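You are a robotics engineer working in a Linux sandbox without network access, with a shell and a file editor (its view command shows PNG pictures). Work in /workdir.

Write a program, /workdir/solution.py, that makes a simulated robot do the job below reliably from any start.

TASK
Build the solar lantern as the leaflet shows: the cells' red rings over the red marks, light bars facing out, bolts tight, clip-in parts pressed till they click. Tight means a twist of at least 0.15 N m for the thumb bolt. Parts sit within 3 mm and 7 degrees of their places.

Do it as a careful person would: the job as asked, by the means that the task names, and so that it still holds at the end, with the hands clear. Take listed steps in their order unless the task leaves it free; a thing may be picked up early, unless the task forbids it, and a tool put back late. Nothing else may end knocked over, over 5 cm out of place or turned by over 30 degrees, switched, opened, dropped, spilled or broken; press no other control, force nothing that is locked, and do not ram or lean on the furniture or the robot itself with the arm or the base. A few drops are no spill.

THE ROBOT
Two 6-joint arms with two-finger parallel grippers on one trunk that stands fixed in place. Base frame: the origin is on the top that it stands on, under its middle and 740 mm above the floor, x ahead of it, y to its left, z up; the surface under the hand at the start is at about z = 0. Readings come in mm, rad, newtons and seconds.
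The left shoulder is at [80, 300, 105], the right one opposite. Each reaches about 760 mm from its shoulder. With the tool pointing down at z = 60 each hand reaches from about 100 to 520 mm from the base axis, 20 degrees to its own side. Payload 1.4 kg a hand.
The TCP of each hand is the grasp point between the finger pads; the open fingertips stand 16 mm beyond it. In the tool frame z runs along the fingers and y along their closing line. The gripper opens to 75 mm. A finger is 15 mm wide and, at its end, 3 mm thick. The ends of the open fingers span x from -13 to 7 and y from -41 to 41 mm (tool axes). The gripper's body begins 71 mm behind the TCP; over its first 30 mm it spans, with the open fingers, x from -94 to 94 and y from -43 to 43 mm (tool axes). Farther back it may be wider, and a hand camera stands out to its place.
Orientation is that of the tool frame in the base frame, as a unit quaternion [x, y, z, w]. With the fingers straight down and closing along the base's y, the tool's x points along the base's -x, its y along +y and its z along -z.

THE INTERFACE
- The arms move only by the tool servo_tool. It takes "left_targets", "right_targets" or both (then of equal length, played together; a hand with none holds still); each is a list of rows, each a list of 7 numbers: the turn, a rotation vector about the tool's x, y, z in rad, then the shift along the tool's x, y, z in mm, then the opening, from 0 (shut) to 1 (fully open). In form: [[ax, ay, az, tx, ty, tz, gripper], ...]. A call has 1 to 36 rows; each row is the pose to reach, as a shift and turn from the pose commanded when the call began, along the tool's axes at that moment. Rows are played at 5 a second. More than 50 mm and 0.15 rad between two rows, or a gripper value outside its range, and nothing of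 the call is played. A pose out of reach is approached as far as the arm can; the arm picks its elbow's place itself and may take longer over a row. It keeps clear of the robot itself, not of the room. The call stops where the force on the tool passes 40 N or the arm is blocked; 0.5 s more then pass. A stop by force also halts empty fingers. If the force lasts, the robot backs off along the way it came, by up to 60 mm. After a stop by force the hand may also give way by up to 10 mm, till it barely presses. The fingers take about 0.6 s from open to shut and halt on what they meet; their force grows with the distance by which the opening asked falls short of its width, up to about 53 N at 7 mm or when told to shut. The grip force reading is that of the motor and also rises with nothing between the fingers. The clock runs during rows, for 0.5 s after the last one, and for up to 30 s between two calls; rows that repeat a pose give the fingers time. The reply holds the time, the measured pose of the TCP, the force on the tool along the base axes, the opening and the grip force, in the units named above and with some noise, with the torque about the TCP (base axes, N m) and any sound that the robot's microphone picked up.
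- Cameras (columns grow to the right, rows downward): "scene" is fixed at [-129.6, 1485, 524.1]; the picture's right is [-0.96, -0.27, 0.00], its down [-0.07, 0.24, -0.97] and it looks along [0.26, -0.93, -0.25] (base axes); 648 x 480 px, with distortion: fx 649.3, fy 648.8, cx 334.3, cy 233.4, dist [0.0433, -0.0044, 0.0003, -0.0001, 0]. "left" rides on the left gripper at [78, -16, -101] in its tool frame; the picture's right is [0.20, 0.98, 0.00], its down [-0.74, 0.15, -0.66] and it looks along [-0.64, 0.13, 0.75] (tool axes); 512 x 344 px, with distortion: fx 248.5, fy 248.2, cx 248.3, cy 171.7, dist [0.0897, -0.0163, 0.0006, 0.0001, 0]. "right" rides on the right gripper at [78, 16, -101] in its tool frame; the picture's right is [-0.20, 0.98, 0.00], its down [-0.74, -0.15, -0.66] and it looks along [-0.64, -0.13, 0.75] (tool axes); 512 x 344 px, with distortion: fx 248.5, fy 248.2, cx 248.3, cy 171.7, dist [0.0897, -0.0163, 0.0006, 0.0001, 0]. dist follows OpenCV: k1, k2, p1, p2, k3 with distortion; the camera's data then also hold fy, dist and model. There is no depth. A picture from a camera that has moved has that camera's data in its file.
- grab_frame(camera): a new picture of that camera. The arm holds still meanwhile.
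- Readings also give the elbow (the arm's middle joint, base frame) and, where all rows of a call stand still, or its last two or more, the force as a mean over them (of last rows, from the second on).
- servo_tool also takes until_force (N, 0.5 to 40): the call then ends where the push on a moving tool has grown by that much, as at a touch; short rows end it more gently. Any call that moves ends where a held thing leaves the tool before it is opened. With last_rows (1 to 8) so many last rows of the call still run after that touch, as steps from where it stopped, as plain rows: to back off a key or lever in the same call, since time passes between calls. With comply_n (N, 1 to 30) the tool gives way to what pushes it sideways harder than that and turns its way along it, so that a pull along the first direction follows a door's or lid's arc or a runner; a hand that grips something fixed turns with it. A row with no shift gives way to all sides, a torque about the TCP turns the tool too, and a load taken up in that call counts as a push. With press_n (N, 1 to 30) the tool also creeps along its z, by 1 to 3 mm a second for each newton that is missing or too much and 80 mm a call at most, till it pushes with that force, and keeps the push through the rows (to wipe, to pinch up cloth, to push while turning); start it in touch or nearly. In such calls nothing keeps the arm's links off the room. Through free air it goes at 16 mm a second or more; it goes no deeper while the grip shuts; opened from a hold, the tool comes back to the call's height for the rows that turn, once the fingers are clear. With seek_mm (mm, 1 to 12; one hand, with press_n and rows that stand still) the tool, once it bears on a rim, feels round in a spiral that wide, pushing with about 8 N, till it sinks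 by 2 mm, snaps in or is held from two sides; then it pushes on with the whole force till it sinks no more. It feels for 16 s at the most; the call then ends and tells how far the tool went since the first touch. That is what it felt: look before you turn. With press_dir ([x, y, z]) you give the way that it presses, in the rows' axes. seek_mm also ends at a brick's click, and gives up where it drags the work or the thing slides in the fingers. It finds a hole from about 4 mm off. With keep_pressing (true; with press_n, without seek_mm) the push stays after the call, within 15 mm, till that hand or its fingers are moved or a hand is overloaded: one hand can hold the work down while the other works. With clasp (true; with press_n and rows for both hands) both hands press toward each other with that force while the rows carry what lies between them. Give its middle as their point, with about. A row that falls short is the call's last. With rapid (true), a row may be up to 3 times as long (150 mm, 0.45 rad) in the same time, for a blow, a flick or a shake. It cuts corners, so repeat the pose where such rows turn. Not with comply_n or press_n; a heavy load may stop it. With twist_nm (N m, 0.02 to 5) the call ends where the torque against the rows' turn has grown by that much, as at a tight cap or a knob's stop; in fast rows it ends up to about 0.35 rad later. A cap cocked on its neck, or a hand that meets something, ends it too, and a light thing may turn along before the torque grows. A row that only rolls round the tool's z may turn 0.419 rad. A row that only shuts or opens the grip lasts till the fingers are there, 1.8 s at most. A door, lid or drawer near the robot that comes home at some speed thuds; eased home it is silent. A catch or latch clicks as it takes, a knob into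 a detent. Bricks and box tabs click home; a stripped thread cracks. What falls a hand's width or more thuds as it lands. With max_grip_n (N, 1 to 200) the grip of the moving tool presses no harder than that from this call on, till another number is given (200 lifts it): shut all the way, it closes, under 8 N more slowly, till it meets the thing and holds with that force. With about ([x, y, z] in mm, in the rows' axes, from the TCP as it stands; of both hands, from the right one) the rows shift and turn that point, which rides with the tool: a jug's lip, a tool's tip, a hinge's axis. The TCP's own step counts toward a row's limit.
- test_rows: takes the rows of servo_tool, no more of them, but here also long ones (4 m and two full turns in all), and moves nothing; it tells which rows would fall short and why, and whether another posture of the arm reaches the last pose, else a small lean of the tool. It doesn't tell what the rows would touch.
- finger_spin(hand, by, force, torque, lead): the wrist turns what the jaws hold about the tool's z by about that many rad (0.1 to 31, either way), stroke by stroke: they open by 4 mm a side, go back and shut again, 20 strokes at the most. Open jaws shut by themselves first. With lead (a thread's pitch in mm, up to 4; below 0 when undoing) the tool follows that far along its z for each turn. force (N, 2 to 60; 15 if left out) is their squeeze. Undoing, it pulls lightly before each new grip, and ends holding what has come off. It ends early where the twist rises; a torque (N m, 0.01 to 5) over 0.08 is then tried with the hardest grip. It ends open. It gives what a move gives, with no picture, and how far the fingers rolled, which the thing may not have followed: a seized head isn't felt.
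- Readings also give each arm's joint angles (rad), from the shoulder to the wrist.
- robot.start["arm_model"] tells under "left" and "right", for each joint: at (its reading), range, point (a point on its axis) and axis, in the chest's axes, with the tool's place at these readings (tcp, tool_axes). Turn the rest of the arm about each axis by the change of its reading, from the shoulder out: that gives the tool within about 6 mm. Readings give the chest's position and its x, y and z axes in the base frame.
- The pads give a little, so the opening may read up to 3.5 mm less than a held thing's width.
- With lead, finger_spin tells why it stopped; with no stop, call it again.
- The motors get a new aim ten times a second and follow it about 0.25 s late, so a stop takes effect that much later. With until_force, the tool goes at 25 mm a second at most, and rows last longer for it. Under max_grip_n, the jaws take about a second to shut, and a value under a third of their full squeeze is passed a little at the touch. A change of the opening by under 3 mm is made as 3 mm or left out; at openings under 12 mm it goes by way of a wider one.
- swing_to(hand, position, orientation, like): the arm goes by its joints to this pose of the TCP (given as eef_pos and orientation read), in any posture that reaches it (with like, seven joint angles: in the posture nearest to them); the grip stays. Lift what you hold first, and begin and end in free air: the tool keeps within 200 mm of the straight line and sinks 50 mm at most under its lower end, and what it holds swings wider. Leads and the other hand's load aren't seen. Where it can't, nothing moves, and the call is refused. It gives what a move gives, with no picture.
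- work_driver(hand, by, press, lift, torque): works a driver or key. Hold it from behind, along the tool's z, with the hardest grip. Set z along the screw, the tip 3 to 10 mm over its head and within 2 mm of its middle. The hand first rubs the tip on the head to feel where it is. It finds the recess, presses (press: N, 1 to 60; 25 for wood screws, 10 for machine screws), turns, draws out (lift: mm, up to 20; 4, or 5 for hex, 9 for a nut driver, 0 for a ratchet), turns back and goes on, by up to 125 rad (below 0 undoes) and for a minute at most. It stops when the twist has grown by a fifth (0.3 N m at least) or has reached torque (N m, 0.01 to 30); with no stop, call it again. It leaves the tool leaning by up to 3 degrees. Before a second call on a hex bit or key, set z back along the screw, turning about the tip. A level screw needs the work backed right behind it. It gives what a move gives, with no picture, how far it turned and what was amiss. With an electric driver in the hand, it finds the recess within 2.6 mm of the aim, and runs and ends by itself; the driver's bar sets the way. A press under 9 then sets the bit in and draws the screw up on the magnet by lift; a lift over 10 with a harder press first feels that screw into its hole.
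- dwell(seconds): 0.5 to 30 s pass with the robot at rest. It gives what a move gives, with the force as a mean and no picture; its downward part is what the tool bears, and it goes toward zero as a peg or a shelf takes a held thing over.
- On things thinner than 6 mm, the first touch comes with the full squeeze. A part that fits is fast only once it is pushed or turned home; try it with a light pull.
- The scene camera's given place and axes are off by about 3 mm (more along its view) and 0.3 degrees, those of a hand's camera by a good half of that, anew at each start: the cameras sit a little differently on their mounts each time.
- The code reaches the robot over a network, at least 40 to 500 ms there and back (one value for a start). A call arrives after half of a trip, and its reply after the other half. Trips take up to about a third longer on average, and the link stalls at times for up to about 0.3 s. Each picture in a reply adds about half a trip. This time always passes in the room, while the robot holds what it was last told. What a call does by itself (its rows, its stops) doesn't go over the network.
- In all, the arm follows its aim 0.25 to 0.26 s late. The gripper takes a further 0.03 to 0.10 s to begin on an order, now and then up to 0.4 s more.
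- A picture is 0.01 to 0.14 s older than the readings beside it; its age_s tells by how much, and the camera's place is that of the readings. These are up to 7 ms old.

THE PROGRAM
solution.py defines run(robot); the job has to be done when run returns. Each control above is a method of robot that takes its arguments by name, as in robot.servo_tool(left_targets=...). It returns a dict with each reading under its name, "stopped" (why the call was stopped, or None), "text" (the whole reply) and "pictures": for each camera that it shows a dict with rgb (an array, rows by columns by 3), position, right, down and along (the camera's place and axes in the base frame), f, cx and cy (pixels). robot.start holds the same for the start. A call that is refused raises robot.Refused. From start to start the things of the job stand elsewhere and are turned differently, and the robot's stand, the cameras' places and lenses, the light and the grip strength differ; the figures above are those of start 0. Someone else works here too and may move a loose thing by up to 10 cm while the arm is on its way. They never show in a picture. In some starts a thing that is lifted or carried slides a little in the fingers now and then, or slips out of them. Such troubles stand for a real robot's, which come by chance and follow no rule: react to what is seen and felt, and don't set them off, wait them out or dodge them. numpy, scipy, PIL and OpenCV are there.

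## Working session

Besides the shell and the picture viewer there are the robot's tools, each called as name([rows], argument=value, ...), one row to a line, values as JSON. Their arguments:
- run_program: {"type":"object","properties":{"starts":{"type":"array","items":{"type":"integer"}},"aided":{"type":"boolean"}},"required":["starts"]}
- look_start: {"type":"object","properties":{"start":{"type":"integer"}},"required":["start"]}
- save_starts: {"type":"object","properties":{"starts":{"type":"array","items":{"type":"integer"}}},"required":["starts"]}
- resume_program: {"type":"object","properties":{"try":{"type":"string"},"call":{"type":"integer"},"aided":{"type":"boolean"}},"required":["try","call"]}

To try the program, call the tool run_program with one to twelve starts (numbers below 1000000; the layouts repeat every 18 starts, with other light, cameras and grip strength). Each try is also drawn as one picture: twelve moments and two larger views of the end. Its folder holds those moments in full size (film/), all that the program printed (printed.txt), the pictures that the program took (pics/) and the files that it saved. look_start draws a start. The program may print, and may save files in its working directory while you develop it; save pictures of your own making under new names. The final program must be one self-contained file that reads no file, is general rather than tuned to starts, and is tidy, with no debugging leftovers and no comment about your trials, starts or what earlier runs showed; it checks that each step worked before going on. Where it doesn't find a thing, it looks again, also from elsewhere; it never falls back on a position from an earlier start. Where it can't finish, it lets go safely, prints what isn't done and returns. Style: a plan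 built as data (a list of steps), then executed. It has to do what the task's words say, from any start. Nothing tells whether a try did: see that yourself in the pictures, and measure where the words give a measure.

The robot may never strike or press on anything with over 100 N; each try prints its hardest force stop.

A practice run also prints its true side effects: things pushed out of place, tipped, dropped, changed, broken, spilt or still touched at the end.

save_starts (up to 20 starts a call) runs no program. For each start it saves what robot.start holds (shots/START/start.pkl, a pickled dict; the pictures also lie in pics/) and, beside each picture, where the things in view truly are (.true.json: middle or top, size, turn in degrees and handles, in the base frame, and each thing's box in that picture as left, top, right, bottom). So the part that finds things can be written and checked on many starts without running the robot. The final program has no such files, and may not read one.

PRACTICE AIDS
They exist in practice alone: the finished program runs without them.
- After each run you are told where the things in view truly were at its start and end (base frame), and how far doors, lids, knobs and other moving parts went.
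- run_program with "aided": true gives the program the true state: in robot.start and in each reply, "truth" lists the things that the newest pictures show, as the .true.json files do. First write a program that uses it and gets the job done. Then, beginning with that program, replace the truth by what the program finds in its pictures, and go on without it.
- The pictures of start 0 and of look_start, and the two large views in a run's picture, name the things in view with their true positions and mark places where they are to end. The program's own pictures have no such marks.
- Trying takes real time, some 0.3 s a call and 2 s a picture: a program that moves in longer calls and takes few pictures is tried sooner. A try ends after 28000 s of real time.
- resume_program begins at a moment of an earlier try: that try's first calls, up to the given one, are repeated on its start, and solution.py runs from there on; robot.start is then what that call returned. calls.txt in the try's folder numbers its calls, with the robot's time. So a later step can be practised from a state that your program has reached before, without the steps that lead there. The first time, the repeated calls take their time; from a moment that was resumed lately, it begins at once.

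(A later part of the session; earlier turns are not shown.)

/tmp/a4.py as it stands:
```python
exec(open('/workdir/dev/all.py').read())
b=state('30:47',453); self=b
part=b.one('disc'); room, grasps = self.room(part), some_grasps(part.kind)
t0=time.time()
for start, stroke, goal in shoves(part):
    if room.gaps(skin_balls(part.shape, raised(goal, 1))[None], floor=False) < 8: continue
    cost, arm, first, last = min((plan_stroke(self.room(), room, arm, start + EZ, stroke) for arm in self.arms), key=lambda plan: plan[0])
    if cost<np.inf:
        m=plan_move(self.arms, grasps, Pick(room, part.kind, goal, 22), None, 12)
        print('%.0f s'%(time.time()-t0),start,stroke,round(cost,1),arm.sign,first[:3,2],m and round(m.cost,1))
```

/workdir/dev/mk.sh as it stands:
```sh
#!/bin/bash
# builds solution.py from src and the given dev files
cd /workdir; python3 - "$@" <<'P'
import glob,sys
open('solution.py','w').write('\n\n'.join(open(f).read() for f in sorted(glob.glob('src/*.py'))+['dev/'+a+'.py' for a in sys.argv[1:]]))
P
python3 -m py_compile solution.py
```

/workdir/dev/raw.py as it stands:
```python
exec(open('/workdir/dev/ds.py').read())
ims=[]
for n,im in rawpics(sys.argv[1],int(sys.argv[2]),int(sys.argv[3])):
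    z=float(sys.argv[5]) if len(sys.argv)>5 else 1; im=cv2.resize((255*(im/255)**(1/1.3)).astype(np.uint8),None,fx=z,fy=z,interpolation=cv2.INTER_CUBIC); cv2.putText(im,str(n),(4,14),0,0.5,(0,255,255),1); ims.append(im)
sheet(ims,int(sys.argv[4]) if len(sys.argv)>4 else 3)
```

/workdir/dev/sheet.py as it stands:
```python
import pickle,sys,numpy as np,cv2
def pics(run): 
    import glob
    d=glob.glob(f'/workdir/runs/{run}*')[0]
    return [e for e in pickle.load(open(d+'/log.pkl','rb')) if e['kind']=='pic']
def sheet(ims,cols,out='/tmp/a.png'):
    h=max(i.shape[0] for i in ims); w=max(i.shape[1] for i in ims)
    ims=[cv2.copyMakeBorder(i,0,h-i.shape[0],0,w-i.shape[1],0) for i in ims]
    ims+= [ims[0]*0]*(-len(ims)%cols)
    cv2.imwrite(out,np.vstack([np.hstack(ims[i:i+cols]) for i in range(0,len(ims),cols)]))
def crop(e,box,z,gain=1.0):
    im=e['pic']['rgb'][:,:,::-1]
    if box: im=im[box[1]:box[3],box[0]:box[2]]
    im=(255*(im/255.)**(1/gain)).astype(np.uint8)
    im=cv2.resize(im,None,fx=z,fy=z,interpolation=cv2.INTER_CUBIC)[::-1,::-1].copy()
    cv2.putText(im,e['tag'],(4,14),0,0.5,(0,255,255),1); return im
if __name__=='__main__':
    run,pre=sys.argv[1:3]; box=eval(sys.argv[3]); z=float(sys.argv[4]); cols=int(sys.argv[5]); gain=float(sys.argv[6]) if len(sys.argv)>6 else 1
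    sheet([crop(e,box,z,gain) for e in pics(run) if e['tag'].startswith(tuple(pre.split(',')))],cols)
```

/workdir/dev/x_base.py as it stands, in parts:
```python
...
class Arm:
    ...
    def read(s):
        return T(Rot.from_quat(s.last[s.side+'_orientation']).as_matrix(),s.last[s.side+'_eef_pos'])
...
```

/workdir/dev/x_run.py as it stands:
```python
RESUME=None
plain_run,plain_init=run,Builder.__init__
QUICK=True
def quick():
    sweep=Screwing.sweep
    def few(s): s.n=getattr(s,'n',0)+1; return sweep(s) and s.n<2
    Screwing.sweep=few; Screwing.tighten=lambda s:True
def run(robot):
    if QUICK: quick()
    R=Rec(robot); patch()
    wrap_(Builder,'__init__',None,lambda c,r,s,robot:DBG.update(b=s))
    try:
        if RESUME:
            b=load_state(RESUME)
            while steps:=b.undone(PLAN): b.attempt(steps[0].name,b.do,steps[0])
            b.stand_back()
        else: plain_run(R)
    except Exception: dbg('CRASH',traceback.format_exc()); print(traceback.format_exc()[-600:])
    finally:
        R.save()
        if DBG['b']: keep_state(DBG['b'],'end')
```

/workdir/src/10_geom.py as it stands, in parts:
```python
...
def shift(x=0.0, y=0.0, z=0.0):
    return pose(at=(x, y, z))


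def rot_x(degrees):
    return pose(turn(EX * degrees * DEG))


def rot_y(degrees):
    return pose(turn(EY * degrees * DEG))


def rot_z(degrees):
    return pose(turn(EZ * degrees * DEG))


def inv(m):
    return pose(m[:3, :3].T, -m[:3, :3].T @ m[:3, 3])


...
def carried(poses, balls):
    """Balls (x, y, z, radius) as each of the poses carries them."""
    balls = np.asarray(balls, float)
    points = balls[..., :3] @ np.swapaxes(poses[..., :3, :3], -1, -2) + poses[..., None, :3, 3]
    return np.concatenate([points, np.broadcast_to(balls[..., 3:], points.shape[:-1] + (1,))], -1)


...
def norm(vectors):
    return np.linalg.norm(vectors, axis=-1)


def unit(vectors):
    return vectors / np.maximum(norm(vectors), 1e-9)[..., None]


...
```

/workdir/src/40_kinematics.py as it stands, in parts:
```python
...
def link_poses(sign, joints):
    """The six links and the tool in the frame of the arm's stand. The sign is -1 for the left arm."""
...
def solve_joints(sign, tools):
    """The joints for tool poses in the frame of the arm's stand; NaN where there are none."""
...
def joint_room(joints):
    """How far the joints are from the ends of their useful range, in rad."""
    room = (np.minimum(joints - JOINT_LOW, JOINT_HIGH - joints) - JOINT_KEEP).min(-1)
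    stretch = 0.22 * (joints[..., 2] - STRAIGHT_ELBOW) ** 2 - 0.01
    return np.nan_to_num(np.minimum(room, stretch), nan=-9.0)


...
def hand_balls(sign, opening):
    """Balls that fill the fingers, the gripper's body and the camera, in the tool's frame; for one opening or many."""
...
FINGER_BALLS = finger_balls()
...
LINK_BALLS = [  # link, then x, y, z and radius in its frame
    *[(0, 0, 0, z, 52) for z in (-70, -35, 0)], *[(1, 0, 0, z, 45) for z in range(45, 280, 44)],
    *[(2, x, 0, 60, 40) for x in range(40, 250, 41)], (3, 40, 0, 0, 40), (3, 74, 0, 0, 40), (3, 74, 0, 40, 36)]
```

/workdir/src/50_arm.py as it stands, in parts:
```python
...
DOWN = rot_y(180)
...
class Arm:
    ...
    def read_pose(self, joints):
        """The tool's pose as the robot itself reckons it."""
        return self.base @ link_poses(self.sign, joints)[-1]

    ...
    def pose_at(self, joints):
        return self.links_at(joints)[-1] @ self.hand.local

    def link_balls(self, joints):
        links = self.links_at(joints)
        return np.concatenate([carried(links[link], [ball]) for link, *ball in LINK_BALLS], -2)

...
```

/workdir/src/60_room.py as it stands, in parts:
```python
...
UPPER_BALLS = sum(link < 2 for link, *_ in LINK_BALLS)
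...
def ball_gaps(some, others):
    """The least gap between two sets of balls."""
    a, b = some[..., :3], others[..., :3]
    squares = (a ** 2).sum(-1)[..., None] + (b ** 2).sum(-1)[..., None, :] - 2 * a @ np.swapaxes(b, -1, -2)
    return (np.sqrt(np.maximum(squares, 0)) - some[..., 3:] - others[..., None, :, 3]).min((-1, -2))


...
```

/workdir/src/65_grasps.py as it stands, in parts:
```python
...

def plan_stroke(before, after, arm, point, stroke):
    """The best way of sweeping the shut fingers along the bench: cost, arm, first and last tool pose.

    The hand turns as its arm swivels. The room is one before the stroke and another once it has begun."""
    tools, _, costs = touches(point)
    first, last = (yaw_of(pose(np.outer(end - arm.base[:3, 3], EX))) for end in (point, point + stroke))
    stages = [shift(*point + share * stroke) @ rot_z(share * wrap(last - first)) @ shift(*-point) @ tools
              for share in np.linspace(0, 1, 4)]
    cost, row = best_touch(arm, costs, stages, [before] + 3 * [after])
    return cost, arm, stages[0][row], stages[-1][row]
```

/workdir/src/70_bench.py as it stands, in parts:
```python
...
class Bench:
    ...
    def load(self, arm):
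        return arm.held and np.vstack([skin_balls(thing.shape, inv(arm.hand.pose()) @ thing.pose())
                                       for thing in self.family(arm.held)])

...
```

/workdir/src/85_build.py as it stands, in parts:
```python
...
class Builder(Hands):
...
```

```bash
cd /workdir && grep -n "plan_stroke" src/* ; sed -i 's/plan_stroke/plan_shove/' src/65_grasps.py src/85_build.py /tmp/a4.py; python3 /tmp/a4.py; cat src/84_screwing.py
```

```text
src/65_grasps.py:298:def plan_stroke(before, after, arm, point, stroke):
src/84_screwing.py:8:def plan_stroke(room, arm, low, high):
src/84_screwing.py:33:        _, self.arm, self.tools = min((plan_stroke(builder.room(self.bolt), arm, low, high) for arm in builder.arms),
src/85_build.py:173:            cost, arm, first, last = min((plan_stroke(self.room(), room, arm, start + EZ, stroke) for arm in self.arms),
5 s [ 118.03 -346.15    0.  ] [ 7.99 45.3   0.  ] 5.7 1 [-0.43  0.07 -0.9 ] None
6 s [ 115.6  -359.93    0.  ] [10.42 59.09  0.  ] 4.8 1 [-0.29  0.29 -0.91] None
7 s [ 130.68 -274.4     0.  ] [ -7.99 -45.3    0.  ] 6.6 1 [-0.51  0.34 -0.79] None
8 s [ 133.11 -260.62    0.  ] [-10.42 -59.09   0.  ] 4.8 1 [-0.35 -0.2  -0.91] None
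17 s [ 118.03 -346.15    0.  ] [12.33 69.92  0.  ] 4.7 1 [-0.43  0.07 -0.9 ] 4.0
18 s [ 115.6  -359.93    0.  ] [14.76 83.71  0.  ] 4.5 1 [-0.29  0.29 -0.91] 4.0
20 s [ 130.68 -274.4     0.  ] [-12.33 -69.92   0.  ] 6.3 1 [-0.51  0.34 -0.79] None
20 s [ 133.11 -260.62    0.  ] [-14.76 -83.71   0.  ] 5.1 1 [-0.35 -0.2  -0.91] None
29 s [ 118.03 -346.15    0.  ] [16.67 94.54  0.  ] 5.7 1 [-0.43  0.07 -0.9 ] 3.4
29 s [ 115.6  -359.93    0.  ] [ 19.1  108.33   0.  ] 4.3 1 [-0.29  0.29 -0.91] 3.4
# ---------------------------------------------------------------- turning a thumb bolt

HEAD, HEAD_WIDTH, THREAD, PITCH, STROKE_STEP = 134.0, 22.0, 5.5, 0.8, 8
ON_HEAD = (TIP - 3) * EZ
Stroke = namedtuple('Stroke', 'cost arm tools')


def plan_stroke(room, arm, low, high):
    """The best clockwise sweep of a hand round an upright bolt's head that goes down from one point to another."""
    best, headings = Stroke(np.inf, arm, None), np.arange(720, 0, -STROKE_STEP)
    for lean in (0, 5, -5, 10, -10, 15, -15, 22, -22, 30, -30):
        tools = spin(2, headings * DEG) @ rot_y(lean) @ DOWN @ shift(*-ON_HEAD)
        costs = reach_costs(arm, shift(*low) @ tools, backed(shift(*high) @ tools, 6))
        rows = np.flatnonzero(costs < 0.7)
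        if len(rows):
            rows = rows[room.arm_gaps(arm, arm.joints_for(shift(*low) @ raised(tools[rows], 2)), HEAD_WIDTH + 9) > 1.5]
        for run in np.split(rows, np.flatnonzero(np.diff(rows) > 1) + 1):
            cost = abs(lean) / 10 + 60 / min(len(run) - 1, 20) if len(run) > 4 else np.inf
            if cost < best.cost:
                spare = max(len(run) - 21, 0) // 2
                best = Stroke(cost, arm, tools[run[spare:spare + 21]])
    return best


class Screwing:
    """A thumb bolt that stands in its thread is run down with a light grip and then tightened."""

    def __init__(self, builder, step):
        self.builder, self.step = builder, step
        self.bolt, seat = builder.placed[step.host]
        high = self.head()[:3, 3]
        low = high - (high[2] - (seat[2, 3] + HEAD - THREAD)) * EZ
        _, self.arm, self.tools = min((plan_stroke(builder.room(self.bolt), arm, low, high) for arm in builder.arms),
                                      key=lambda stroke: stroke.cost)
        if self.tools is None:
            raise Trouble('no hand can turn the bolt')

    def head(self):
        return shift(*apply(self.bolt.pose(), HEAD * EZ))

    def look(self):
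        view = self.builder.snap(self.arm)
        self.builder.see_lantern(view, self.step)
        self.bolt.loosen(spread_of(0.2, 0.2, 0.7, 0.05, 0.05, 0))
        self.builder.eyes.observe(view, self.bolt, 0.38)

    def swing_back(self, number):
        """Opens the fingers and takes them round to a numbered place in the stroke."""
        arm, path = self.arm, self.arm.joints_for(self.head() @ self.tools)
        if not joint_room(path).min() > -0.003:
            raise Setback('the lantern has crept out of reach')
        if arm.opening < HEAD_WIDTH:
            arm.grip(HEAD_WIDTH + 9)
        if arm.adrift:
            arm.anchor()
        now = np.argmin(norm(path - arm.joints))
        arm.follow(list(path[np.linspace(now, number, abs(now - number) + 1).astype(int)]))
        self.look()
        arm.home_on(self.head() @ self.tools[number], 0.8, 1)

    def sweep(self):
        """One stroke. Tells whether the bolt went round freely."""
        arm = self.arm
        self.swing_back(0)
        arm.grip(0, 14)
        if abs(arm.width - HEAD_WIDTH) > 4:
            raise Setback('the fingers missed the bolt')
        path = [joints + arm.give(joints, -3 * EZ, ON_HEAD) for joints in arm.joints_for(self.head() @ self.tools[1:])
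                if np.isfinite(joints).all()]
        return arm.follow(path, free=False, twist_nm=0.15)

    def tighten(self):
        """Winds the wrist up against the bolt, time after time. Tells whether the bolt bore the twist."""
        arm, foot, borne = self.arm, self.builder.foot, 0
        pivot = adjoint(inv(foot.pose()) @ self.head())
        foot.loosen(pivot @ spread_of(1, 1, 0, 0, 0, 5) @ pivot.T)  # the lantern may have turned with the bolt
        self.swing_back(len(self.tools) // 3)
        arm.grip(0, 45)
        for count in range(8):
            down = -EZ @ arm.hand.pose()[:3, :3]
            screws = joint_screws(arm.sign, arm.joints)
            rates = np.linalg.solve(screws, np.r_[np.cross(ON_HEAD, down), down])
            aim = (arm.joints + screws[3:].T @ down * 1000 * self.step.twist / STIFFNESS
                   + arm.give(arm.joints, -min(2 * count, 10) * EZ, ON_HEAD) + np.where(rates > 0, *arm.lag) * (abs(rates) > 0.05))
            arm.play([arm.aim + (aim - arm.aim) * share for share in (0.25, 0.5, 0.75, 1, 1, 1)])
            borne += rates @ (STIFFNESS * (arm.aim - arm.joints)) / 1000 > self.step.twist
            if borne == 2:
                break
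        arm.play([arm.aim + (arm.joints - arm.aim) * share for share in (0.5, 0.85)])
        return borne == 2

    def run(self):
        builder, arm = self.builder, self.arm
        builder.park(arm.other)
        middle = self.tools[len(self.tools) // 2]
        if not any(builder.travel(arm, joints, HEAD_WIDTH + 12) for back in (16, 12, 8)
                   for joints in [arm.joints_for(backed(self.head() @ middle, back))] if joint_room(joints) > -0.02):
            raise Setback('no way to the bolt')
        self.look()
        arm.slide_to(self.head() @ middle, 5)
        strokes = int(THREAD / PITCH * 360 / (STROKE_STEP * (len(self.tools) - 1)))
        try:
            for count in range(2 * strokes):
                if (not self.sweep() or (count > strokes and count % 3 == 0)) and self.tighten():
                    break
            else:
                raise Setback('the bolt does not get tight')
        finally:
            builder.let_go(arm, HEAD_WIDTH + 12, 16)
        builder.placed[self.step.name] = builder.placed[self.step.host]
```

```bash
cd /workdir && sed -i "s#^RESUME=.*#RESUME='/workdir/runs/030_start47/st/0447.pkl'#" dev/x_run.py && dev/mk.sh dbg x_run && sed -i "s#^RESUME=.*#RESUME=None#" dev/x_run.py; cat src/83_fitting.py
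```

```text
# ---------------------------------------------------------------- fitting a held part

SEARCH = [0.55 * np.sqrt(k) * np.array([np.cos(2.4 * k), np.sin(2.4 * k)]) for k in range(15)]
LET_GO = spread_of(0.7, 0.7, 3, 2, 2, 2)
FELT_KINDS = ('stopper', 'knob')  # too small for the hand's own camera to tell how far out they sit


class Fitting:
    """A held part on its way into its seat. Heights are those of the part over its seat."""

    def __init__(self, builder, step, move):
        self.builder, self.step, self.move = builder, step, move
        self.arm, self.part = move.arm, move.arm.held
        self.clicks_before = builder.clicks()
        self.twin = nearest_twin(step.kind, builder.goal(step), move.place.tool @ self.part.local)
        self.host = builder.placed[step.host][0]
        self.seat = inv(self.host.pose()) @ self.goal()
        self.askew = 0.0
        self.eyes = builder.begun[step.name].eyes if step.name in builder.begun else []  # where the other hand looked from
        self.aloft = move.place.extra > step.clip + 4  # the fingers have no room to lead the part all the way

    def goal(self):
        return self.builder.goal(self.step) @ self.twin

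    def tool(self, height, aside=(0, 0)):
        return shift(*aside, height) @ self.goal() @ rot_z(self.askew) @ inv(self.part.local)

    def offset(self):
        return self.part.pose()[:3, 3] - self.goal()[:3, 3]

    def clicked(self):
        return self.step.clip > 0 and self.builder.clicks() > self.clicks_before

    def doubt(self):
        """How unsure the place of the part over its seat is, sideways, in mm."""
        rows = self.part.pose()[:2, :3]
        doubt = self.builder.belief.doubt(self.part, self.host)[:3, :3]
        return np.sqrt(np.linalg.eigvalsh(rows @ doubt @ rows.T)[-1])

    def sight(self, helper):
        """Looks at the part and at the lantern with both hands' cameras."""
        builder, arm, part = self.builder, self.arm, self.part
        view = builder.snap(arm)
        for each in (view, helper) if helper else (view,):
            builder.see_lantern(each, self.step)
        builder.see_held(view, part, helper)
        slid = twist_of(part.local @ arm.hold)
        if builder.read_details([view, helper or view], part) or norm(slid[:3]) > 5 or abs(slid[4]) > 8 * DEG:
            self.withdraw()
            raise Setback(f'the {part.kind} does not lie in the fingers as planned')

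    def withdraw(self):
        self.arm.slide_to(raised(self.arm.hand.pose(), max(self.step.entry + 12 - self.offset()[2], 1)), 5)

    def sight_anew(self):
        """Like sight, with the other hand's camera at a place unlike its last ones."""
        part, helper = self.part, self.arm.other
        end = spread_over(part.shape.skin[part.shape.skin[:, 2] < part.shape.low[2] + 50], 20)
        points = np.vstack([apply(part.pose(), end), apply(raised(self.goal(), self.step.entry - 10), end)])
        unlike = self.eyes[-2:] or [self.arm.camera.pose()[:3, 3]]
        view = self.builder.view_of(helper, points, pitch=30, unlike=unlike, facing=part.facing())
        self.eyes.append(helper.camera.pose()[:3, 3])
        self.sight(view)

    def approach(self):
        builder, arm, entry = self.builder, self.arm, self.step.entry
        if not builder.travel(arm, arm.joints_for(self.tool(entry + 12))):
            raise Setback('no way to the lantern')
        for _ in range(3):
            self.sight_anew()
            if self.doubt() < 0.8:
                break
        arm.slide_to(self.tool(entry + 4), 4)
        self.sight(builder.snap(arm.other))

    def lower(self, aside, lowest):
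        """Lets the part down in short strokes till it bears on something. Gives its height there."""
        height = self.offset()[2]
        while True:
            self.arm.slide_to(self.tool(max(height - 8.5, lowest - (3.5 if self.aloft else 5)), aside), 2.2, free=False)
            before, height = height, self.offset()[2]
            if height <= lowest or height > before - 5:
                return height

    def learn_height(self, height):
        """The part bears on the rim of its seat at a believed height, which tells how it sits in the fingers."""
        part, miss = self.part, self.step.entry - height
        up, ray = part.pose()[2, :3], unit(apply(inv(part.pose()), self.arm.camera.pose()[:3, 3]))
        part.loosen(block_diag(miss ** 2 * np.outer(ray, ray), np.zeros((3, 3))))
        self.builder.belief.learn(part, self.host, inv(self.host.pose()) @ raised(part.pose(), miss),
                                  block_diag(np.outer(up, up) / 0.7 ** 2, np.zeros((3, 3))))

    def feel(self):
        """Sets the part on the rim beside its seat."""
        entry, aside = self.step.entry, 4.5 * self.builder.foot.pose()[:2, 1]
        self.arm.slide_to(self.tool(entry + 5, aside), 3)
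        height = self.lower(aside, entry - 6)
        if abs(height - entry) < 5:
            self.learn_height(height)
        self.arm.slide_to(raised(self.arm.hand.pose(), 5), 3)

    def astray(self):
        """A bar can go down outside its slot without meeting anything."""
        return self.step.kind == 'bar' and self.offset() @ self.part.facing() > 1.3

    def insert(self):
        """Tries one spot after another, wherever the part catches, till it is down as far as it goes without force."""
        step, arm = self.step, self.arm
        lowest = max(self.move.place.extra, step.clip)
        lowest += np.clip((step.entry - lowest) / 2, 1.5, 4 if step.clip or self.aloft else 2.5)
        caught, drift = step.entry, np.zeros(2)
        if step.kind in FELT_KINDS:
            self.feel()
        for count, spot in enumerate(SEARCH):
            aside = spot - np.clip(drift, -2, 2)
            if LOOKS[step.kind].turns and count > 1:
                self.askew = (-1) ** count * 0.2 * norm(spot) / norm(self.part.shape.high[:2]) / DEG
            arm.slide_to(self.tool(caught + 2.5, aside), 3)
            if count % 4 == 3:
                self.sight_anew()
            arm.home_on(self.tool(caught + 2.5, aside), 0.6, 1)
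            caught = self.lower(aside, lowest)
            drift = 0.6 * drift + 0.2 * (self.offset()[:2] - aside)
            if self.astray():
                caught = step.entry
            elif caught <= max(lowest, 1.15 * step.drop) or self.clicked():
                return
            elif step.kind in ('bar', 'bolt') and count == 0 and 2.6 < abs(caught - step.entry) < 6.5:
                self.learn_height(caught)
                caught = self.offset()[2]
        self.withdraw()
        raise Setback(f'the {step.kind} does not go in')

    def hover(self):
        """Where the fingers cannot lead a part into its seat, they hold it over it, just clear of touching."""
        height, aside = self.lower((0, 0), 0) + 1.5, np.zeros(2)
        self.arm.slide_to(self.tool(height + 1), 2)
        self.sight(self.builder.snap(self.arm.other))
        for count in range(24):
            if norm(self.offset()[:2]) < 0.45 + 0.025 * count and -1 < self.offset()[2] - height < 2:
                break
            self.arm.slide_to(self.tool(height + 5, aside), 3)
            self.arm.slide_to(self.tool(height + 0.3, aside), 2, free=False)
            aside -= 0.35 * self.offset()[:2]

    def release(self):
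        builder, step, arm, part, move = self.builder, self.step, self.arm, self.part, self.move
        if step.press and move.place.extra <= 0.7 * step.clip:
            for force in (step.press, step.press + 6) if step.clip else (step.press,):
                if not self.clicked():
                    builder.push(arm, force, apply(part.local, part.shape.low * EZ))
        part.put(self.host, self.seat, LET_GO)
        builder.let_go(arm, move.place.opening, move.back)

    def inspect(self, afresh):
        """Looks at the part where it should sit, from elsewhere too if need be. Tells whether it was seen."""
        builder, part = self.builder, self.part
        arms = [self.arm, self.arm.other]
        eyes, scores = [arm.camera.pose()[:3, 3] for arm in arms if afresh], [0]
        for count, arm in enumerate(2 * arms):
            points = apply(part.pose(), spread_over(part.shape.skin, 30))
            stay = count < 2 and not afresh
            view = builder.snap(arm) if stay else builder.view_of(arm, points, pitch=35, unlike=eyes, facing=part.facing())
            if view:
                eyes.append(view.camera()[:3, 3])
                try:
                    builder.see_lantern(view, self.step)
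                    scores.append(builder.eyes.observe(view, part, 0.38) or 0)
                except Setback:
                    builder.recover()
            if count and max(scores) > 0.5:
                break
        return max(scores) > (0.48 if self.step.kind == 'bar' else 0.38) and self.offset()[2] > -4

    def misfit(self):
        """How far the part is beside its seat, and how high over it at the most."""
        shifts = apply(self.part.pose(), self.part.shape.skin) - apply(self.goal(), self.part.shape.skin)
        return norm(self.offset()[:2]), max(self.offset()[2], 0.7 * shifts[:, 2].max())

    def secure(self):
        """Presses the part till it clicks or sits. If two looks show it askew, it has to be taken up again."""
        builder, step, part = self.builder, self.step, self.part
        pokes, doubted = 0, False
        while not self.clicked():
            seen = self.inspect(doubted)
            beside, over = self.misfit()
            if seen and beside < 2.8 and over < 2.4 and not step.clip:
                return
            if seen and step.press and pokes < 3 and beside < (2.1 if step.clip else 4) - 0.5 * pokes:
                builder.poke(apply(part.pose(), part.shape.high * EZ), step.press + 4 * pokes)
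                part.loosen(LET_GO)
                pokes += 1
            elif not doubted:
                part.put(self.host, self.seat, 2 * LET_GO)
                doubted = True
            elif seen:
                raise Setback(f'the {part.kind} does not sit right')
            else:
                builder.lose(part)
                raise Setback(f'the {part.kind} is not in its place')
        part.put(self.host, self.seat, IN_SEAT)

    def came_home(self):
        """Whether the part has been found in its seat after a setback."""
        return self.part.known and self.part.parent is self.host and self.misfit()[0] < 2

    def finish(self):
        self.secure()
        self.part.built = True
        self.builder.placed[self.step.name] = self.part, self.builder.seat_of(self.step) @ self.twin

    def run(self):
        self.approach()
        self.part.homes.append((self.host, self.seat))
        self.hover() if self.move.place.extra > self.step.entry else self.insert()
        self.release()
        self.finish()
```

resume_program(try="030_start47", call=447, aided=true)

```text
start 47: the program ran to its end; ended at 1178 s after 63 calls; force stops 0; side effects: none; picture: runs/032_start47/film.png
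truly, at the start (base frame, mm): lantern foot middle [290.0, 21.0, 10.0], turned 1.0 degrees; lantern deck middle [422.0, 198.0, 20.0], turned -90.0 degrees; lamp core middle [415.0, 85.0, 19.0], turned -52.0 degrees; light bar middle [337.0, -159.0, 29.0], turned -90.0 degrees; light bar middle [336.0, -201.0, 29.0], turned -90.0 degrees; light bar middle [336.0, -243.0, 29.0], turned -90.0 degrees; light bar middle [336.0, -285.0, 29.0], turned -90.0 degrees; lantern globe middle [106.0, -71.0, 37.0], turned 133.0 degrees; mirror disc middle [186.0, -317.0, 9.0], turned -113.0 degrees; lantern pillar middle [447.0, -80.0, 54.0], turned -84.0 degrees; lantern pillar middle [452.0, -128.0, 54.0], turned -84.0 degrees; lantern roof middle [507.0, 214.0, 8.0], turned -92.0 degrees; lantern cell middle [247.0, 281.0, 16.0], turned -87.0 degrees; lantern cell middle [283.0, 283.0, 16.0], turned 93.0 degrees; dimmer knob middle [382.0, -55.0, 8.0], turned -15.0 degrees; thumb bolt middle [458.0, -178.0, 74.0], turned -84.0 degrees
truly, at the end (base frame, mm): lantern foot middle [305.0, 15.0, 10.0], turned 159.0 degrees; lantern deck middle [305.0, 15.0, 35.0], turned 159.0 degrees; lamp core middle [305.0, 14.0, 59.0], turned -112.0 degrees; lantern globe middle [305.0, 14.0, 72.0], turned -57.0 degrees; mirror disc middle [134.0, -309.0, 9.0], turned -96.0 degrees; lantern roof middle [507.0, 214.0, 8.0], turned -92.0 degrees; dimmer knob middle [270.0, 28.0, 44.0], turned 91.0 degrees; wide solar panel middle [331.0, 285.0, 22.0], turned -87.0 degrees; lantern handle middle [229.0, -147.0, 7.0], turned -97.0 degrees; light bar holder middle [336.0, -223.0, 9.0], turned -90.0 degrees; green torch shell middle [358.0, -401.0, 11.0], turned -2.0 degrees; lantern parts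 holder middle [295.0, 232.0, 10.0], turned -87.0 degrees; bolt holder middle [455.0, -154.0, 16.0], turned -84.0 degrees; torch cell middle [423.0, -497.0, 18.0], turned 90.0 degrees; lantern leaflet middle [646.0, -12.0, 133.0], turned -90.0 degrees; narrow solar panel middle [469.0, -497.0, 24.0], turned -90.0 degrees
e,b.do,steps[0])
                                 ~~~~~~~~~^^^^^^^^^^^^^^^^^^^^^^^^^^^^^
  File "solution.py", line 3427, in g
    try: r=f(*a,**k)
           ~^^^^^^^^
  File "solution.py", line 3320, in attempt
    action(*arguments)
    ~~~~~~^^^^^^^^^^^^
  File "solution.py", line 3302, in do
    self.begun[step.name] = Fitting(self, step, self.fetch(step))
                                                ~~~~~~~~~~^^^^^^
  File "solution.py", line 3294, in fetch
    raise Trouble(f'no hand can bring the {step.kind} to its place')
<run_path>.Trouble: no hand can bring the disc to its place
```

```bash
cd /workdir && cut -c1-200 runs/032_start47/dbg.txt | head -60; python3 dev/raw.py 32:47 452 480 3 1
```

```text
447 STATE before mirror disc t=265 cpu=1 mb=101
447 LOCATE disc [177.4 -314.3  8.5] true [134.0, -311.0, 9.0] yaw -94.0 tilt 0 (belief [177.4 -314.3  8.5] -3) on foot [42.8 365.6  9. ]
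449 find disc True true [134.0, -311.0, 9.0] yaw -94.0 tilt 0 (belief [123.4 -309.2  8.5] -0) on foot [42.8 365.6  9. ] [-0. 0. 1.]
451 find disc True true [134.0, -311.0, 9.0] yaw -94.0 tilt 0 (belief [124.6 -310.4  8.5] -1) on foot [42.8 365.6  9. ] [-0. -0. 1.]
451 relay disc True
451 NO RELAY
451 giving None
451 relay disc True
451 NO RELAY
451 giving None
451 relay disc False
451 NO RELAY
454 # right hand out of reach, approached as far as the arm can: row 3 (row 3: the arm would meet the robot's body; short by 4.0 mm and 0.052 rad)
456 shove disc True
456 LOCATE disc [135.8 -246.4  8.5] true [134.0, -311.0, 9.0] yaw -94.0 tilt 0 (belief [135.8 -246.4  8.5] -1) on foot [42.8 365.6  9. ]
460 find disc True true [134.0, -311.0, 9.0] yaw -94.0 tilt 0 (belief [124.1 -309.1  8.5] 1) on foot [42.8 365.6  9. ] [-0. 0. 1.]
462 find disc True true [134.0, -311.0, 9.0] yaw -94.0 tilt 0 (belief [124.6 -310.2  8.5] -1) on foot [42.8 365.6  9. ] [-0. -0. 1.]
462 relay disc True
462 NO RELAY
462 giving None
462 relay disc False
462 NO RELAY
465 # right hand out of reach, approached as far as the arm can: row 4 (row 4: the arm would meet the robot's body; short by 4.0 mm and 0.07 rad)
467 shove disc True
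467 LOCATE disc [135.9 -246.2  8.5] true [134.0, -311.0, 9.0] yaw -94.0 tilt 0 (belief [135.9 -246.2  8.5] -1) on foot [42.8 365.6  9. ]
469 find disc True true [134.0, -311.0, 9.0] yaw -94.0 tilt 0 (belief [124.4 -309.3  8.5] 1) on foot [42.8 365.6  9. ] [0. -0. 1.]
471 find disc True true [134.0, -311.0, 9.0] yaw -94.0 tilt 0 (belief [125.4 -309.2  8.5] 10) on foot [42.8 365.6  9. ] [0. 0. 1.]
471 relay disc True
471 NO RELAY
471 giving None
471 relay disc False
471 NO RELAY
474 # right hand out of reach, approached as far as the arm can: row 2 (row 2: the arm would meet the robot's body; short by 4.0 mm and 0.0 rad)
476 # right hand out of reach, approached as far as the arm can: row 6 (row 6: the arm would meet the robot's body; short by 4.0 mm and 0.052 rad)
478 shove disc True
478 LOCATE disc [136.7 -245.2  8.5] true [134.0, -310.0, 9.0] yaw -95.0 tilt 0 (belief [136.7 -245.2  8.5] 10) on foot [43.2 364.7  9. ]
480 find disc True true [134.0, -310.0, 9.0] yaw -95.0 tilt 0 (belief [125.4 -307.6  8.5] 0) on foot [43.2 364.7  9. ] [-0. -0. 1.]
482 find disc True true [134.0, -310.0, 9.0] yaw -95.0 tilt 0 (belief [125.7 -307.6  8.5] 8) on foot [43.2 364.7  9. ] [0. 0. 1.]
482 relay disc True
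482 NO RELAY
482 giving None
482 relay disc False
482 NO RELAY
485 # right hand out of reach, approached as far as the arm can: row 2 (row 2: the arm would meet the robot's body; short by 4.0 mm and 0.0 rad)
487 # right hand out of reach, approached as far as the arm can: row 5 (row 5: the arm would meet the robot's body; short by 4.0 mm and 0.052 rad)
489 shove disc True
489 LOCATE disc [137. -243.6  8.5] true [134.0, -309.0, 9.0] yaw -96.0 tilt 0 (belief [137. -243.6  8.5] 8) on foot [43.5 363.8  9. ]
492 find disc True true [134.0, -309.0, 9.0] yaw -96.0 tilt 0 (belief [124.1 -306.4  8.5] -1) on foot [43.5 363.8  9. ] [0. 0. 1.]
494 find disc True true [134.0, -309.0, 9.0] yaw -96.0 tilt 0 (belief [124.3 -307.3  8.5] 3) on foot [43.5 363.8  9. ] [0. -0. 1.]
494 relay disc True
494 NO RELAY
494 giving None
494 relay disc False
494 NO RELAY
497 # right hand out of reach, approached as far as the arm can: row 4 (row 4: the arm would meet the robot's body; short by 4.0 mm and 0.052 rad)
499 shove disc True
499 LOCATE disc [135.6 -243.3  8.5] true [134.0, -309.0, 9.0] yaw -96.0 tilt 0 (belief [135.6 -243.3  8.5] 3) on foot [43.5 363.8  9. ]
501 find disc True true [134.0, -309.0, 9.0] yaw -96.0 tilt 0 (belief [125. -306.5  8.5] 1) on foot [43.5 363.8  9. ] [-0. -0. 1.]
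503 find disc True true [134.0, -309.0, 9.0] yaw -96.0 tilt 0 (belief [125.6 -306.3  8.5] 6) on foot [43.5 363.8  9. ] [0. 0. 1.]
503 relay disc True
```

```bash
cd /workdir && cat > dev/x_own.py <<'E'
def run(robot):
    b=Builder(robot); arm=b.arms[1]
    dice=np.random.default_rng(1); out=[]
    while len(out)<1100:
        r,z,lean,side,roll,sw=dice.uniform((35,8,-55,-35,-115,-40),(190,110,10,35,115,40))
        if dice.random()<0.6: z=dice.uniform(8,30)
        op=dice.choice([0,0,35,70])
        tool=arm.base@rot_z(sw)@shift(r,0,z)@rot_y(-lean)@rot_x(side)@rot_z(roll)@DOWN
        J=solve_joints(1,inv(arm.base)@tool)
        if joint_room(J)<0.01: continue
        g=ball_gaps(carried(arm.pose_at(J),hand_balls(1,op)),arm.link_balls(J)[:UPPER_BALLS])
        if not -18<g<40: continue
        path=arm.read_pose(np.linspace(arm.aim,J,5)[[2,4]])
        rows=[[*t[3:].tolist(),*t[:3].tolist(),op/75] for t in map(twist_of,inv(arm.read_pose(arm.aim))@path)]
        try: text=robot.test_rows(right_targets=rows)['text']
        except robot.Refused as e: text='REF '+str(e)
        out.append((J,text,op))
    import pickle; pickle.dump(out,open('own.pkl','wb'))
E
dev/mk.sh x_own
```

```text
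(no output)
```

run_program(starts=[0], aided=true)

```text
start 0: the program ran to its end; ended at 226 s after 1100 calls; force stops 0; side effects: none; picture: runs/033_start0/film.png
truly, at the start (base frame, mm): lantern foot middle [282.0, 14.0, 10.0], turned 174.0 degrees; dimmer board middle [207.0, 176.0, 37.0], turned -122.0 degrees; lantern deck middle [415.0, 238.0, 20.0], turned -84.0 degrees; lamp core middle [410.0, 117.0, 19.0], turned -119.0 degrees; light bar middle [373.0, -101.0, 29.0], turned -95.0 degrees; light bar middle [369.0, -143.0, 29.0], turned -95.0 degrees; light bar middle [365.0, -185.0, 29.0], turned -95.0 degrees; light bar middle [361.0, -227.0, 29.0], turned -95.0 degrees; mirror disc middle [206.0, -87.0, 9.0], turned -91.0 degrees; lantern pillar middle [452.0, -160.0, 54.0], turned -83.0 degrees; lantern pillar middle [459.0, -208.0, 54.0], turned -83.0 degrees; lantern roof middle [501.0, 213.0, 8.0], turned -92.0 degrees; lantern cell middle [235.0, 248.0, 16.0], turned -122.0 degrees; lantern cell middle [265.0, 229.0, 16.0], turned 58.0 degrees; port stopper middle [264.0, -134.0, 6.0], turned 24.0 degrees; thumb bolt middle [466.0, -258.0, 74.0], turned -82.0 degrees
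truly, at the end (base frame, mm): lantern foot middle [282.0, 14.0, 10.0], turned 174.0 degrees; dimmer board middle [207.0, 176.0, 37.0], turned -122.0 degrees; lantern deck middle [415.0, 238.0, 20.0], turned -84.0 degrees; lamp core middle [410.0, 117.0, 19.0], turned -119.0 degrees; light bar middle [373.0, -101.0, 29.0], turned -95.0 degrees; light bar middle [369.0, -143.0, 29.0], turned -95.0 degrees; light bar middle [365.0, -185.0, 29.0], turned -95.0 degrees; light bar middle [361.0, -227.0, 29.0], turned -95.0 degrees; mirror disc middle [206.0, -87.0, 9.0], turned -91.0 degrees; lantern pillar middle [452.0, -160.0, 54.0], turned -83.0 degrees; lantern pillar middle [459.0, -208.0, 54.0], turned -83.0 degrees; lantern roof middle [501.0, 213.0, 8.0], turned -92.0 degrees; lantern cell middle [235.0, 248.0, 16.0], turned -122.0 degrees; lantern cell middle [265.0, 229.0, 16.0], turned 58.0 degrees; port stopper middle [264.0, -134.0, 6.0], turned 24.0 degrees; thumb bolt middle [466.0, -258.0, 74.0], turned -82.0 degrees
```

```bash
cd /workdir && cat > /tmp/a3.py <<'E'
exec(open('/workdir/dev/all.py').read())
out=pickle.load(open('/workdir/runs/033_start0/own.pkl','rb'))
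J=np.array([o[0] for o in out]); op=np.array([o[2] for o in out],float); bad=np.array(['meet' in o[1] for o in out]); print(bad.sum(), Counter(o[1][:60] for o in out))
L=link_poses(1,J); hand=carried(L[-1],hand_balls(1,op))
links=np.concatenate([carried(L[l],[b]) for l,*b in LINK_BALLS[:UPPER_BALLS]],-2)
nf=2*len(FINGER_BALLS); H=hand_balls(1,0.)
groups=dict(tip=np.flatnonzero(H[:nf,2]>-15),fing=np.flatnonzero(H[:nf,2]<=-15),body=np.arange(nf,nf+24),wrist=np.arange(nf+24,nf+27),cam=np.arange(nf+27,len(H)))
lg=dict(low=[0],mid=[1],sh=[2],up=list(range(3,9)))
F={(a,b):ball_gaps(hand[:,ia],links[:,ib]) for a,ia in groups.items() for b,ib in lg.items()}
G=np.min(list(F.values()),0); who=np.argmin(list(F.values()),0)
for k,name in enumerate(F):
    r=np.flatnonzero(who==k)
    if len(r)>5: print(name,len(r),' '.join(f'{lo}:{bad[r][(G[r]>=lo)&(G[r]<lo+5)].sum()}/{((G[r]>=lo)&(G[r]<lo+5)).sum()}' for lo in range(-20,40,5)))
for o in (0,35,70):
    r=np.flatnonzero(op==o); print(o,' '.join(f'{lo}:{bad[r][(G[r]>=lo)&(G[r]<lo+5)].sum()}/{((G[r]>=lo)&(G[r]<lo+5)).sum()}' for lo in range(-20,40,5)))
for o in (0,35,70):
    hand=carried(L[-1],hand_balls(1,float(o))); G=ball_gaps(hand,links)
    best=min((((G<t)!=bad).sum(),t) for t in range(-20,40)); print('fixed opening',o,best)
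E
python3 /tmp/a3.py
```

```text
430 Counter({'every row is in reach': 670, 'right hand would fall short: row 2 (row 2: the arm would mee': 430})
('tip', 'low') 331 -20:25/25 -15:41/45 -10:30/34 -5:19/28 0:13/21 5:17/25 10:14/27 15:3/22 20:3/27 25:8/23 30:1/26 35:0/28
('tip', 'mid') 18 -20:1/1 -15:3/3 -10:2/2 -5:1/2 0:2/2 5:1/2 10:2/3 15:1/1 20:0/1 25:0/0 30:0/1 35:0/0
('fing', 'mid') 24 -20:0/0 -15:1/1 -10:2/2 -5:2/2 0:1/1 5:3/3 10:3/5 15:0/1 20:0/2 25:0/1 30:0/4 35:0/2
('fing', 'sh') 32 -20:2/2 -15:6/6 -10:1/1 -5:2/2 0:2/2 5:2/3 10:2/3 15:0/4 20:0/1 25:0/3 30:0/3 35:0/2
('fing', 'up') 16 -20:0/0 -15:0/0 -10:0/0 -5:0/0 0:0/0 5:0/2 10:0/3 15:1/1 20:0/4 25:0/2 30:0/3 35:0/1
('body', 'mid') 6 -20:0/0 -15:0/0 -10:0/0 -5:0/0 0:0/0 5:1/1 10:0/0 15:1/1 20:1/2 25:0/1 30:0/0 35:0/1
('body', 'sh') 108 -20:2/2 -15:10/10 -10:4/4 -5:8/8 0:4/4 5:9/9 10:10/10 15:12/13 20:13/15 25:8/11 30:5/14 35:0/8
('body', 'up') 34 -20:1/1 -15:0/0 -10:2/2 -5:1/1 0:6/6 5:3/3 10:2/2 15:2/4 20:0/1 25:5/6 30:1/5 35:0/3
('cam', 'sh') 53 -20:2/2 -15:4/4 -10:10/10 -5:6/6 0:3/7 5:0/1 10:1/7 15:1/5 20:0/4 25:0/4 30:0/1 35:0/2
('cam', 'up') 474 -20:13/17 -15:19/37 -10:16/36 -5:11/42 0:11/48 5:3/37 10:0/35 15:1/42 20:0/52 25:0/35 30:0/44 35:0/49
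0 -20:27/28 -15:43/52 -10:27/36 -5:23/39 0:28/51 5:26/47 10:20/42 15:13/43 20:16/57 25:17/42 30:7/56 35:0/47
35 -20:4/6 -15:22/28 -10:27/34 -5:13/20 0:7/20 5:9/20 10:11/28 15:7/30 20:1/20 25:4/26 30:0/26 35:0/29
70 -20:16/17 -15:19/26 -10:13/21 -5:14/32 0:7/21 5:4/19 10:3/25 15:2/21 20:0/33 25:0/18 30:0/19 35:0/21
fixed opening 0 (np.int64(297), 9)
fixed opening 35 (np.int64(243), 0)
fixed opening 70 (np.int64(174), -1)
```

```bash
cd /workdir && cat > /tmp/a3.py <<'E'
exec(open('/workdir/dev/all.py').read())
from scipy.optimize import minimize
out=pickle.load(open('/workdir/runs/033_start0/own.pkl','rb'))+[(j,t,60) for j,t in pickle.load(open('/workdir/runs/031_start0/own.pkl','rb'))]
J=np.array([o[0] for o in out]); op=np.array([o[2] for o in out],float); bad=np.array(['meet' in o[1] for o in out])
L=link_poses(1,J)
links=np.concatenate([carried(L[l],[b]) for l,*b in LINK_BALLS[:UPPER_BALLS]],-2)
nf=2*len(FINGER_BALLS); H=hand_balls(1,0.)
groups=dict(tip=np.flatnonzero(H[:nf,2]>-15),fing=np.flatnonzero(H[:nf,2]<=-15),body=np.arange(nf,nf+24),wrist=np.arange(nf+24,nf+27),cam=np.arange(nf+27,len(H)))
for o in (40.,60.,75.):
  for lg in (dict(low=[0,1,2],up=list(range(3,9))),dict(all=list(range(9)))):
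    hand=carried(L[-1],hand_balls(1,o))
    F={(a,b):ball_gaps(hand[:,ia],links[:,ib]) for a,ia in groups.items() for b,ib in lg.items()}; X=np.array(list(F.values())).T
    def loss(t): 
        g=(X-t).min(1); return np.logaddexp(0,np.where(bad,g,-g)/2).mean()
    t=minimize(loss,np.full(len(F),10.),method='Powell').x; g=(X-t).min(1)
    print(o,((g<0)!=bad).sum(),{k:round(v) for k,v in zip(F,t)}, 'bad above 3:',(bad&(g>3)).sum(),'good above 3',(~bad&(g>3)).sum(),'of',(~bad).sum())
E
python3 /tmp/a3.py
```

```text
40.0 156 {('tip', 'low'): 2, ('tip', 'up'): 7, ('fing', 'low'): 20, ('fing', 'up'): 3, ('body', 'low'): 9, ('body', 'up'): 10, ('wrist', 'low'): 10, ('wrist', 'up'): 10, ('cam', 'low'): 2, ('cam', 'up'): -13} bad above 3: 45 good above 3 602 of 708
40.0 175 {('tip', 'all'): 2, ('fing', 'all'): 20, ('body', 'all'): 11, ('wrist', 'all'): 10, ('cam', 'all'): -9} bad above 3: 55 good above 3 598 of 708
60.0 134 {('tip', 'low'): 0, ('tip', 'up'): 6, ('fing', 'low'): 13, ('fing', 'up'): -5, ('body', 'low'): 10, ('body', 'up'): 8, ('wrist', 'low'): 10, ('wrist', 'up'): 10, ('cam', 'low'): 2, ('cam', 'up'): -12} bad above 3: 38 good above 3 609 of 708
60.0 155 {('tip', 'all'): 0, ('fing', 'all'): 13, ('body', 'all'): 10, ('wrist', 'all'): 10, ('cam', 'all'): -9} bad above 3: 50 good above 3 601 of 708
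75.0 115 {('tip', 'low'): -3, ('tip', 'up'): 16, ('fing', 'low'): 8, ('fing', 'up'): -15, ('body', 'low'): 12, ('body', 'up'): 2, ('wrist', 'low'): 10, ('wrist', 'up'): 10, ('cam', 'low'): 2, ('cam', 'up'): -12} bad above 3: 33 good above 3 605 of 708
75.0 135 {('tip', 'all'): -2, ('fing', 'all'): 8, ('body', 'all'): 12, ('wrist', 'all'): 10, ('cam', 'all'): -8} bad above 3: 41 good above 3 602 of 708
```

```bash
cd /workdir && cat > /tmp/a3.py <<'E'
exec(open('/workdir/dev/all.py').read())
from scipy.optimize import minimize
out=pickle.load(open('/workdir/runs/033_start0/own.pkl','rb'))
J=np.array([o[0] for o in out]); bad=np.array(['meet' in o[1] for o in out])
L=link_poses(1,J)
H=hand_balls(1,75.); keep=np.r_[0:2*len(FINGER_BALLS):4,2*len(FINGER_BALLS)-12:len(H)]; H=H[keep]
hand=carried(L[-1],H)
stand=np.broadcast_to(shift(0,0,105),L[0].shape)
def local(F): return np.einsum('nij,nkj->nki',np.linalg.inv(F)[:,:3,:3],hand[...,:3])+np.linalg.inv(F)[:,None,:3,3]
P=[local(L[0]),local(L[1]),local(stand)]
def cap(P,a,b,r):
    d=b-a; t=np.clip((P-a)@d/(d@d),0,1); return (norm(P-a-t[...,None]*d)-H[:,3]).min(1)-r
def box(P,lo,hi): return (norm(np.maximum(np.maximum(lo-P,P-hi),0))-H[:,3]).min(1)
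def gaps(p):
    return np.array([cap(P[0],np.array([0,0,-105.]),np.array([0,0,-20.]),p[0]),cap(P[0],np.array([p[1],-p[2],p[3]]),np.array([p[1],p[4],p[3]]),p[5]),
      cap(P[1],np.array([0,0,0.]),np.array([0,0,264.]),p[6]), box(P[2],np.array([-50,-p[8],-110]),np.array([p[7],p[8],p[9]]))-15])
def loss(p):
    g=gaps(p).min(0); return np.logaddexp(0,np.where(bad,g,-g)/1.5).mean()
r=minimize(loss,[48,20,20,0,20,50,35,36,90,-95.],method='Powell',options=dict(maxfev=2500)); G=gaps(r.x); g=G.min(0)
print(r.x,r.fun,((g<0)!=bad).sum(),(bad&(g>3)).sum(),Counter(G.argmin(0)[bad]),Counter(G.argmin(0)[(g<0)!=bad]))
E
time python3 /tmp/a3.py
```

```text
[ 36.57  15.61   2.25  -6.09  -2.25  47.04  29.95  21.4   71.15 -52.14] 0.1347425845269409 67 11 Counter({np.int64(1): 251, np.int64(3): 138, np.int64(0): 24, np.int64(2): 17}) Counter({np.int64(1): 31, np.int64(3): 23, np.int64(2): 12, np.int64(0): 1})
real	0m48.012s
user	0m37.786s
sys	0m10.060s
```

```bash
cd /workdir && sed -n 1,135p src/20_solids.py | grep -n "class \|def " ; cat > /tmp/a3.py <<'E'
exec(open('/workdir/dev/all.py').read())
from scipy.optimize import minimize
out=pickle.load(open('/workdir/runs/033_start0/own.pkl','rb'))
J=np.array([o[0] for o in out]); bad=np.array(['meet' in o[1] for o in out])
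L=link_poses(1,J)
H=hand_balls(1,75.); keep=np.r_[0:2*len(FINGER_BALLS):4,2*len(FINGER_BALLS)-12:len(H)]; H=H[keep]
hand=carried(L[-1],H)
def local(F): return np.einsum('nij,nkj->nki',np.linalg.inv(F)[:,:3,:3],hand[...,:3])+np.linalg.inv(F)[:,None,:3,3]
P=[local(L[0]),local(L[1]),hand[...,:3]]
def cap(P,a,b,r):
    d=b-a; t=np.clip((P-a)@d/(d@d),0,1); return (norm(P-a-t[...,None]*d)-H[:,3]).min(1)-r
def tent(P,a,b,h,c,ta):
    x,y,z=np.abs(P[...,0]),np.abs(P[...,1]),P[...,2]
    n=unit(np.array([h,b-c])); m=unit(np.array([h,a-ta]))
    d=np.stack([(x-a)*m[0]+z*m[1],(y-b)*n[0]+z*n[1],z-h],-1)
    return (norm(np.maximum(d,0))+np.minimum(d.max(-1),0)-H[:,3]).min(1)
def gaps(p):
    return np.array([tent(P[2],p[0],p[7],p[8],p[9],p[10])-p[11],cap(P[0],np.array([p[1],-p[2],p[3]]),np.array([p[1],p[4],p[3]]),p[5]),
      cap(P[1],np.array([p[12],0,0.]),np.array([p[12],0,264.]),p[6])])
def loss(p):
    g=gaps(p).min(0); return np.logaddexp(0,np.where(bad,g,-g)/1.5).mean()
r=minimize(loss,[36,16,10,-6,10,44,30,100,60,30,30,8,0.],method='Powell',options=dict(maxfev=4000)); G=gaps(r.x); g=G.min(0)
print(r.x,r.fun,((g<0)!=bad).sum(),(bad&(g>3)).sum(),Counter(G.argmin(0)[bad]),Counter(G.argmin(0)[(g<0)!=bad]))
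print(np.sort(g[bad])[-25:],np.sort(g[~bad])[:25])
E
time python3 /tmp/a3.py
```

```text
14:class Prism:
17:    def __init__(self, paint, length, width, z0, z1, radius=0.0, x=0.0, y=0.0, frame=None, holes=(), light=1.0):
31:    def span(self, origin, rays):
36:        def slab(axis, half):
40:        def box(hx, hy):
45:        def disc(cx, cy):
64:    def distance(self, points):
70:    def normal(self, points):
78:    def edge_marks(self, eye, pitch):
84:        def spread(length):
88:        def add(*columns):
112:    def points_at(self, marks):
118:    def moved(self, place):
125:    def corners(self):
130:def rod(paint, diameter, z0, z1, **more):
134:class Hull:
[ 18.04  18.65   2.11  -4.36  -2.11  44.44  36.7  126.44  46.36  78.05  31.23   8.83  -8.06] 0.10919576855678818 51 8 Counter({np.int64(1): 249, np.int64(0): 160, np.int64(2): 21}) Counter({np.int64(1): 30, np.int64(2): 12, np.int64(0): 9})
[-0.07  0.13  0.33  0.44  0.6   0.73  0.96  0.98  1.45  1.53  1.74  2.05  2.25  2.36  2.38  2.43  3.    3.02  3.14  3.32  3.75  5.28  6.21  7.7   8.95] [-4.31 -3.9  -3.86 -2.86 -2.65 -2.05 -2.02 -2.   -1.55 -1.45 -1.44 -1.42 -1.34 -1.33 -1.19 -1.19 -1.08 -0.81 -0.77 -0.7  -0.68 -0.59 -0.58 -0.54 -0.47]
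real	1m7.491s
user	0m52.469s
sys	0m14.969s
```

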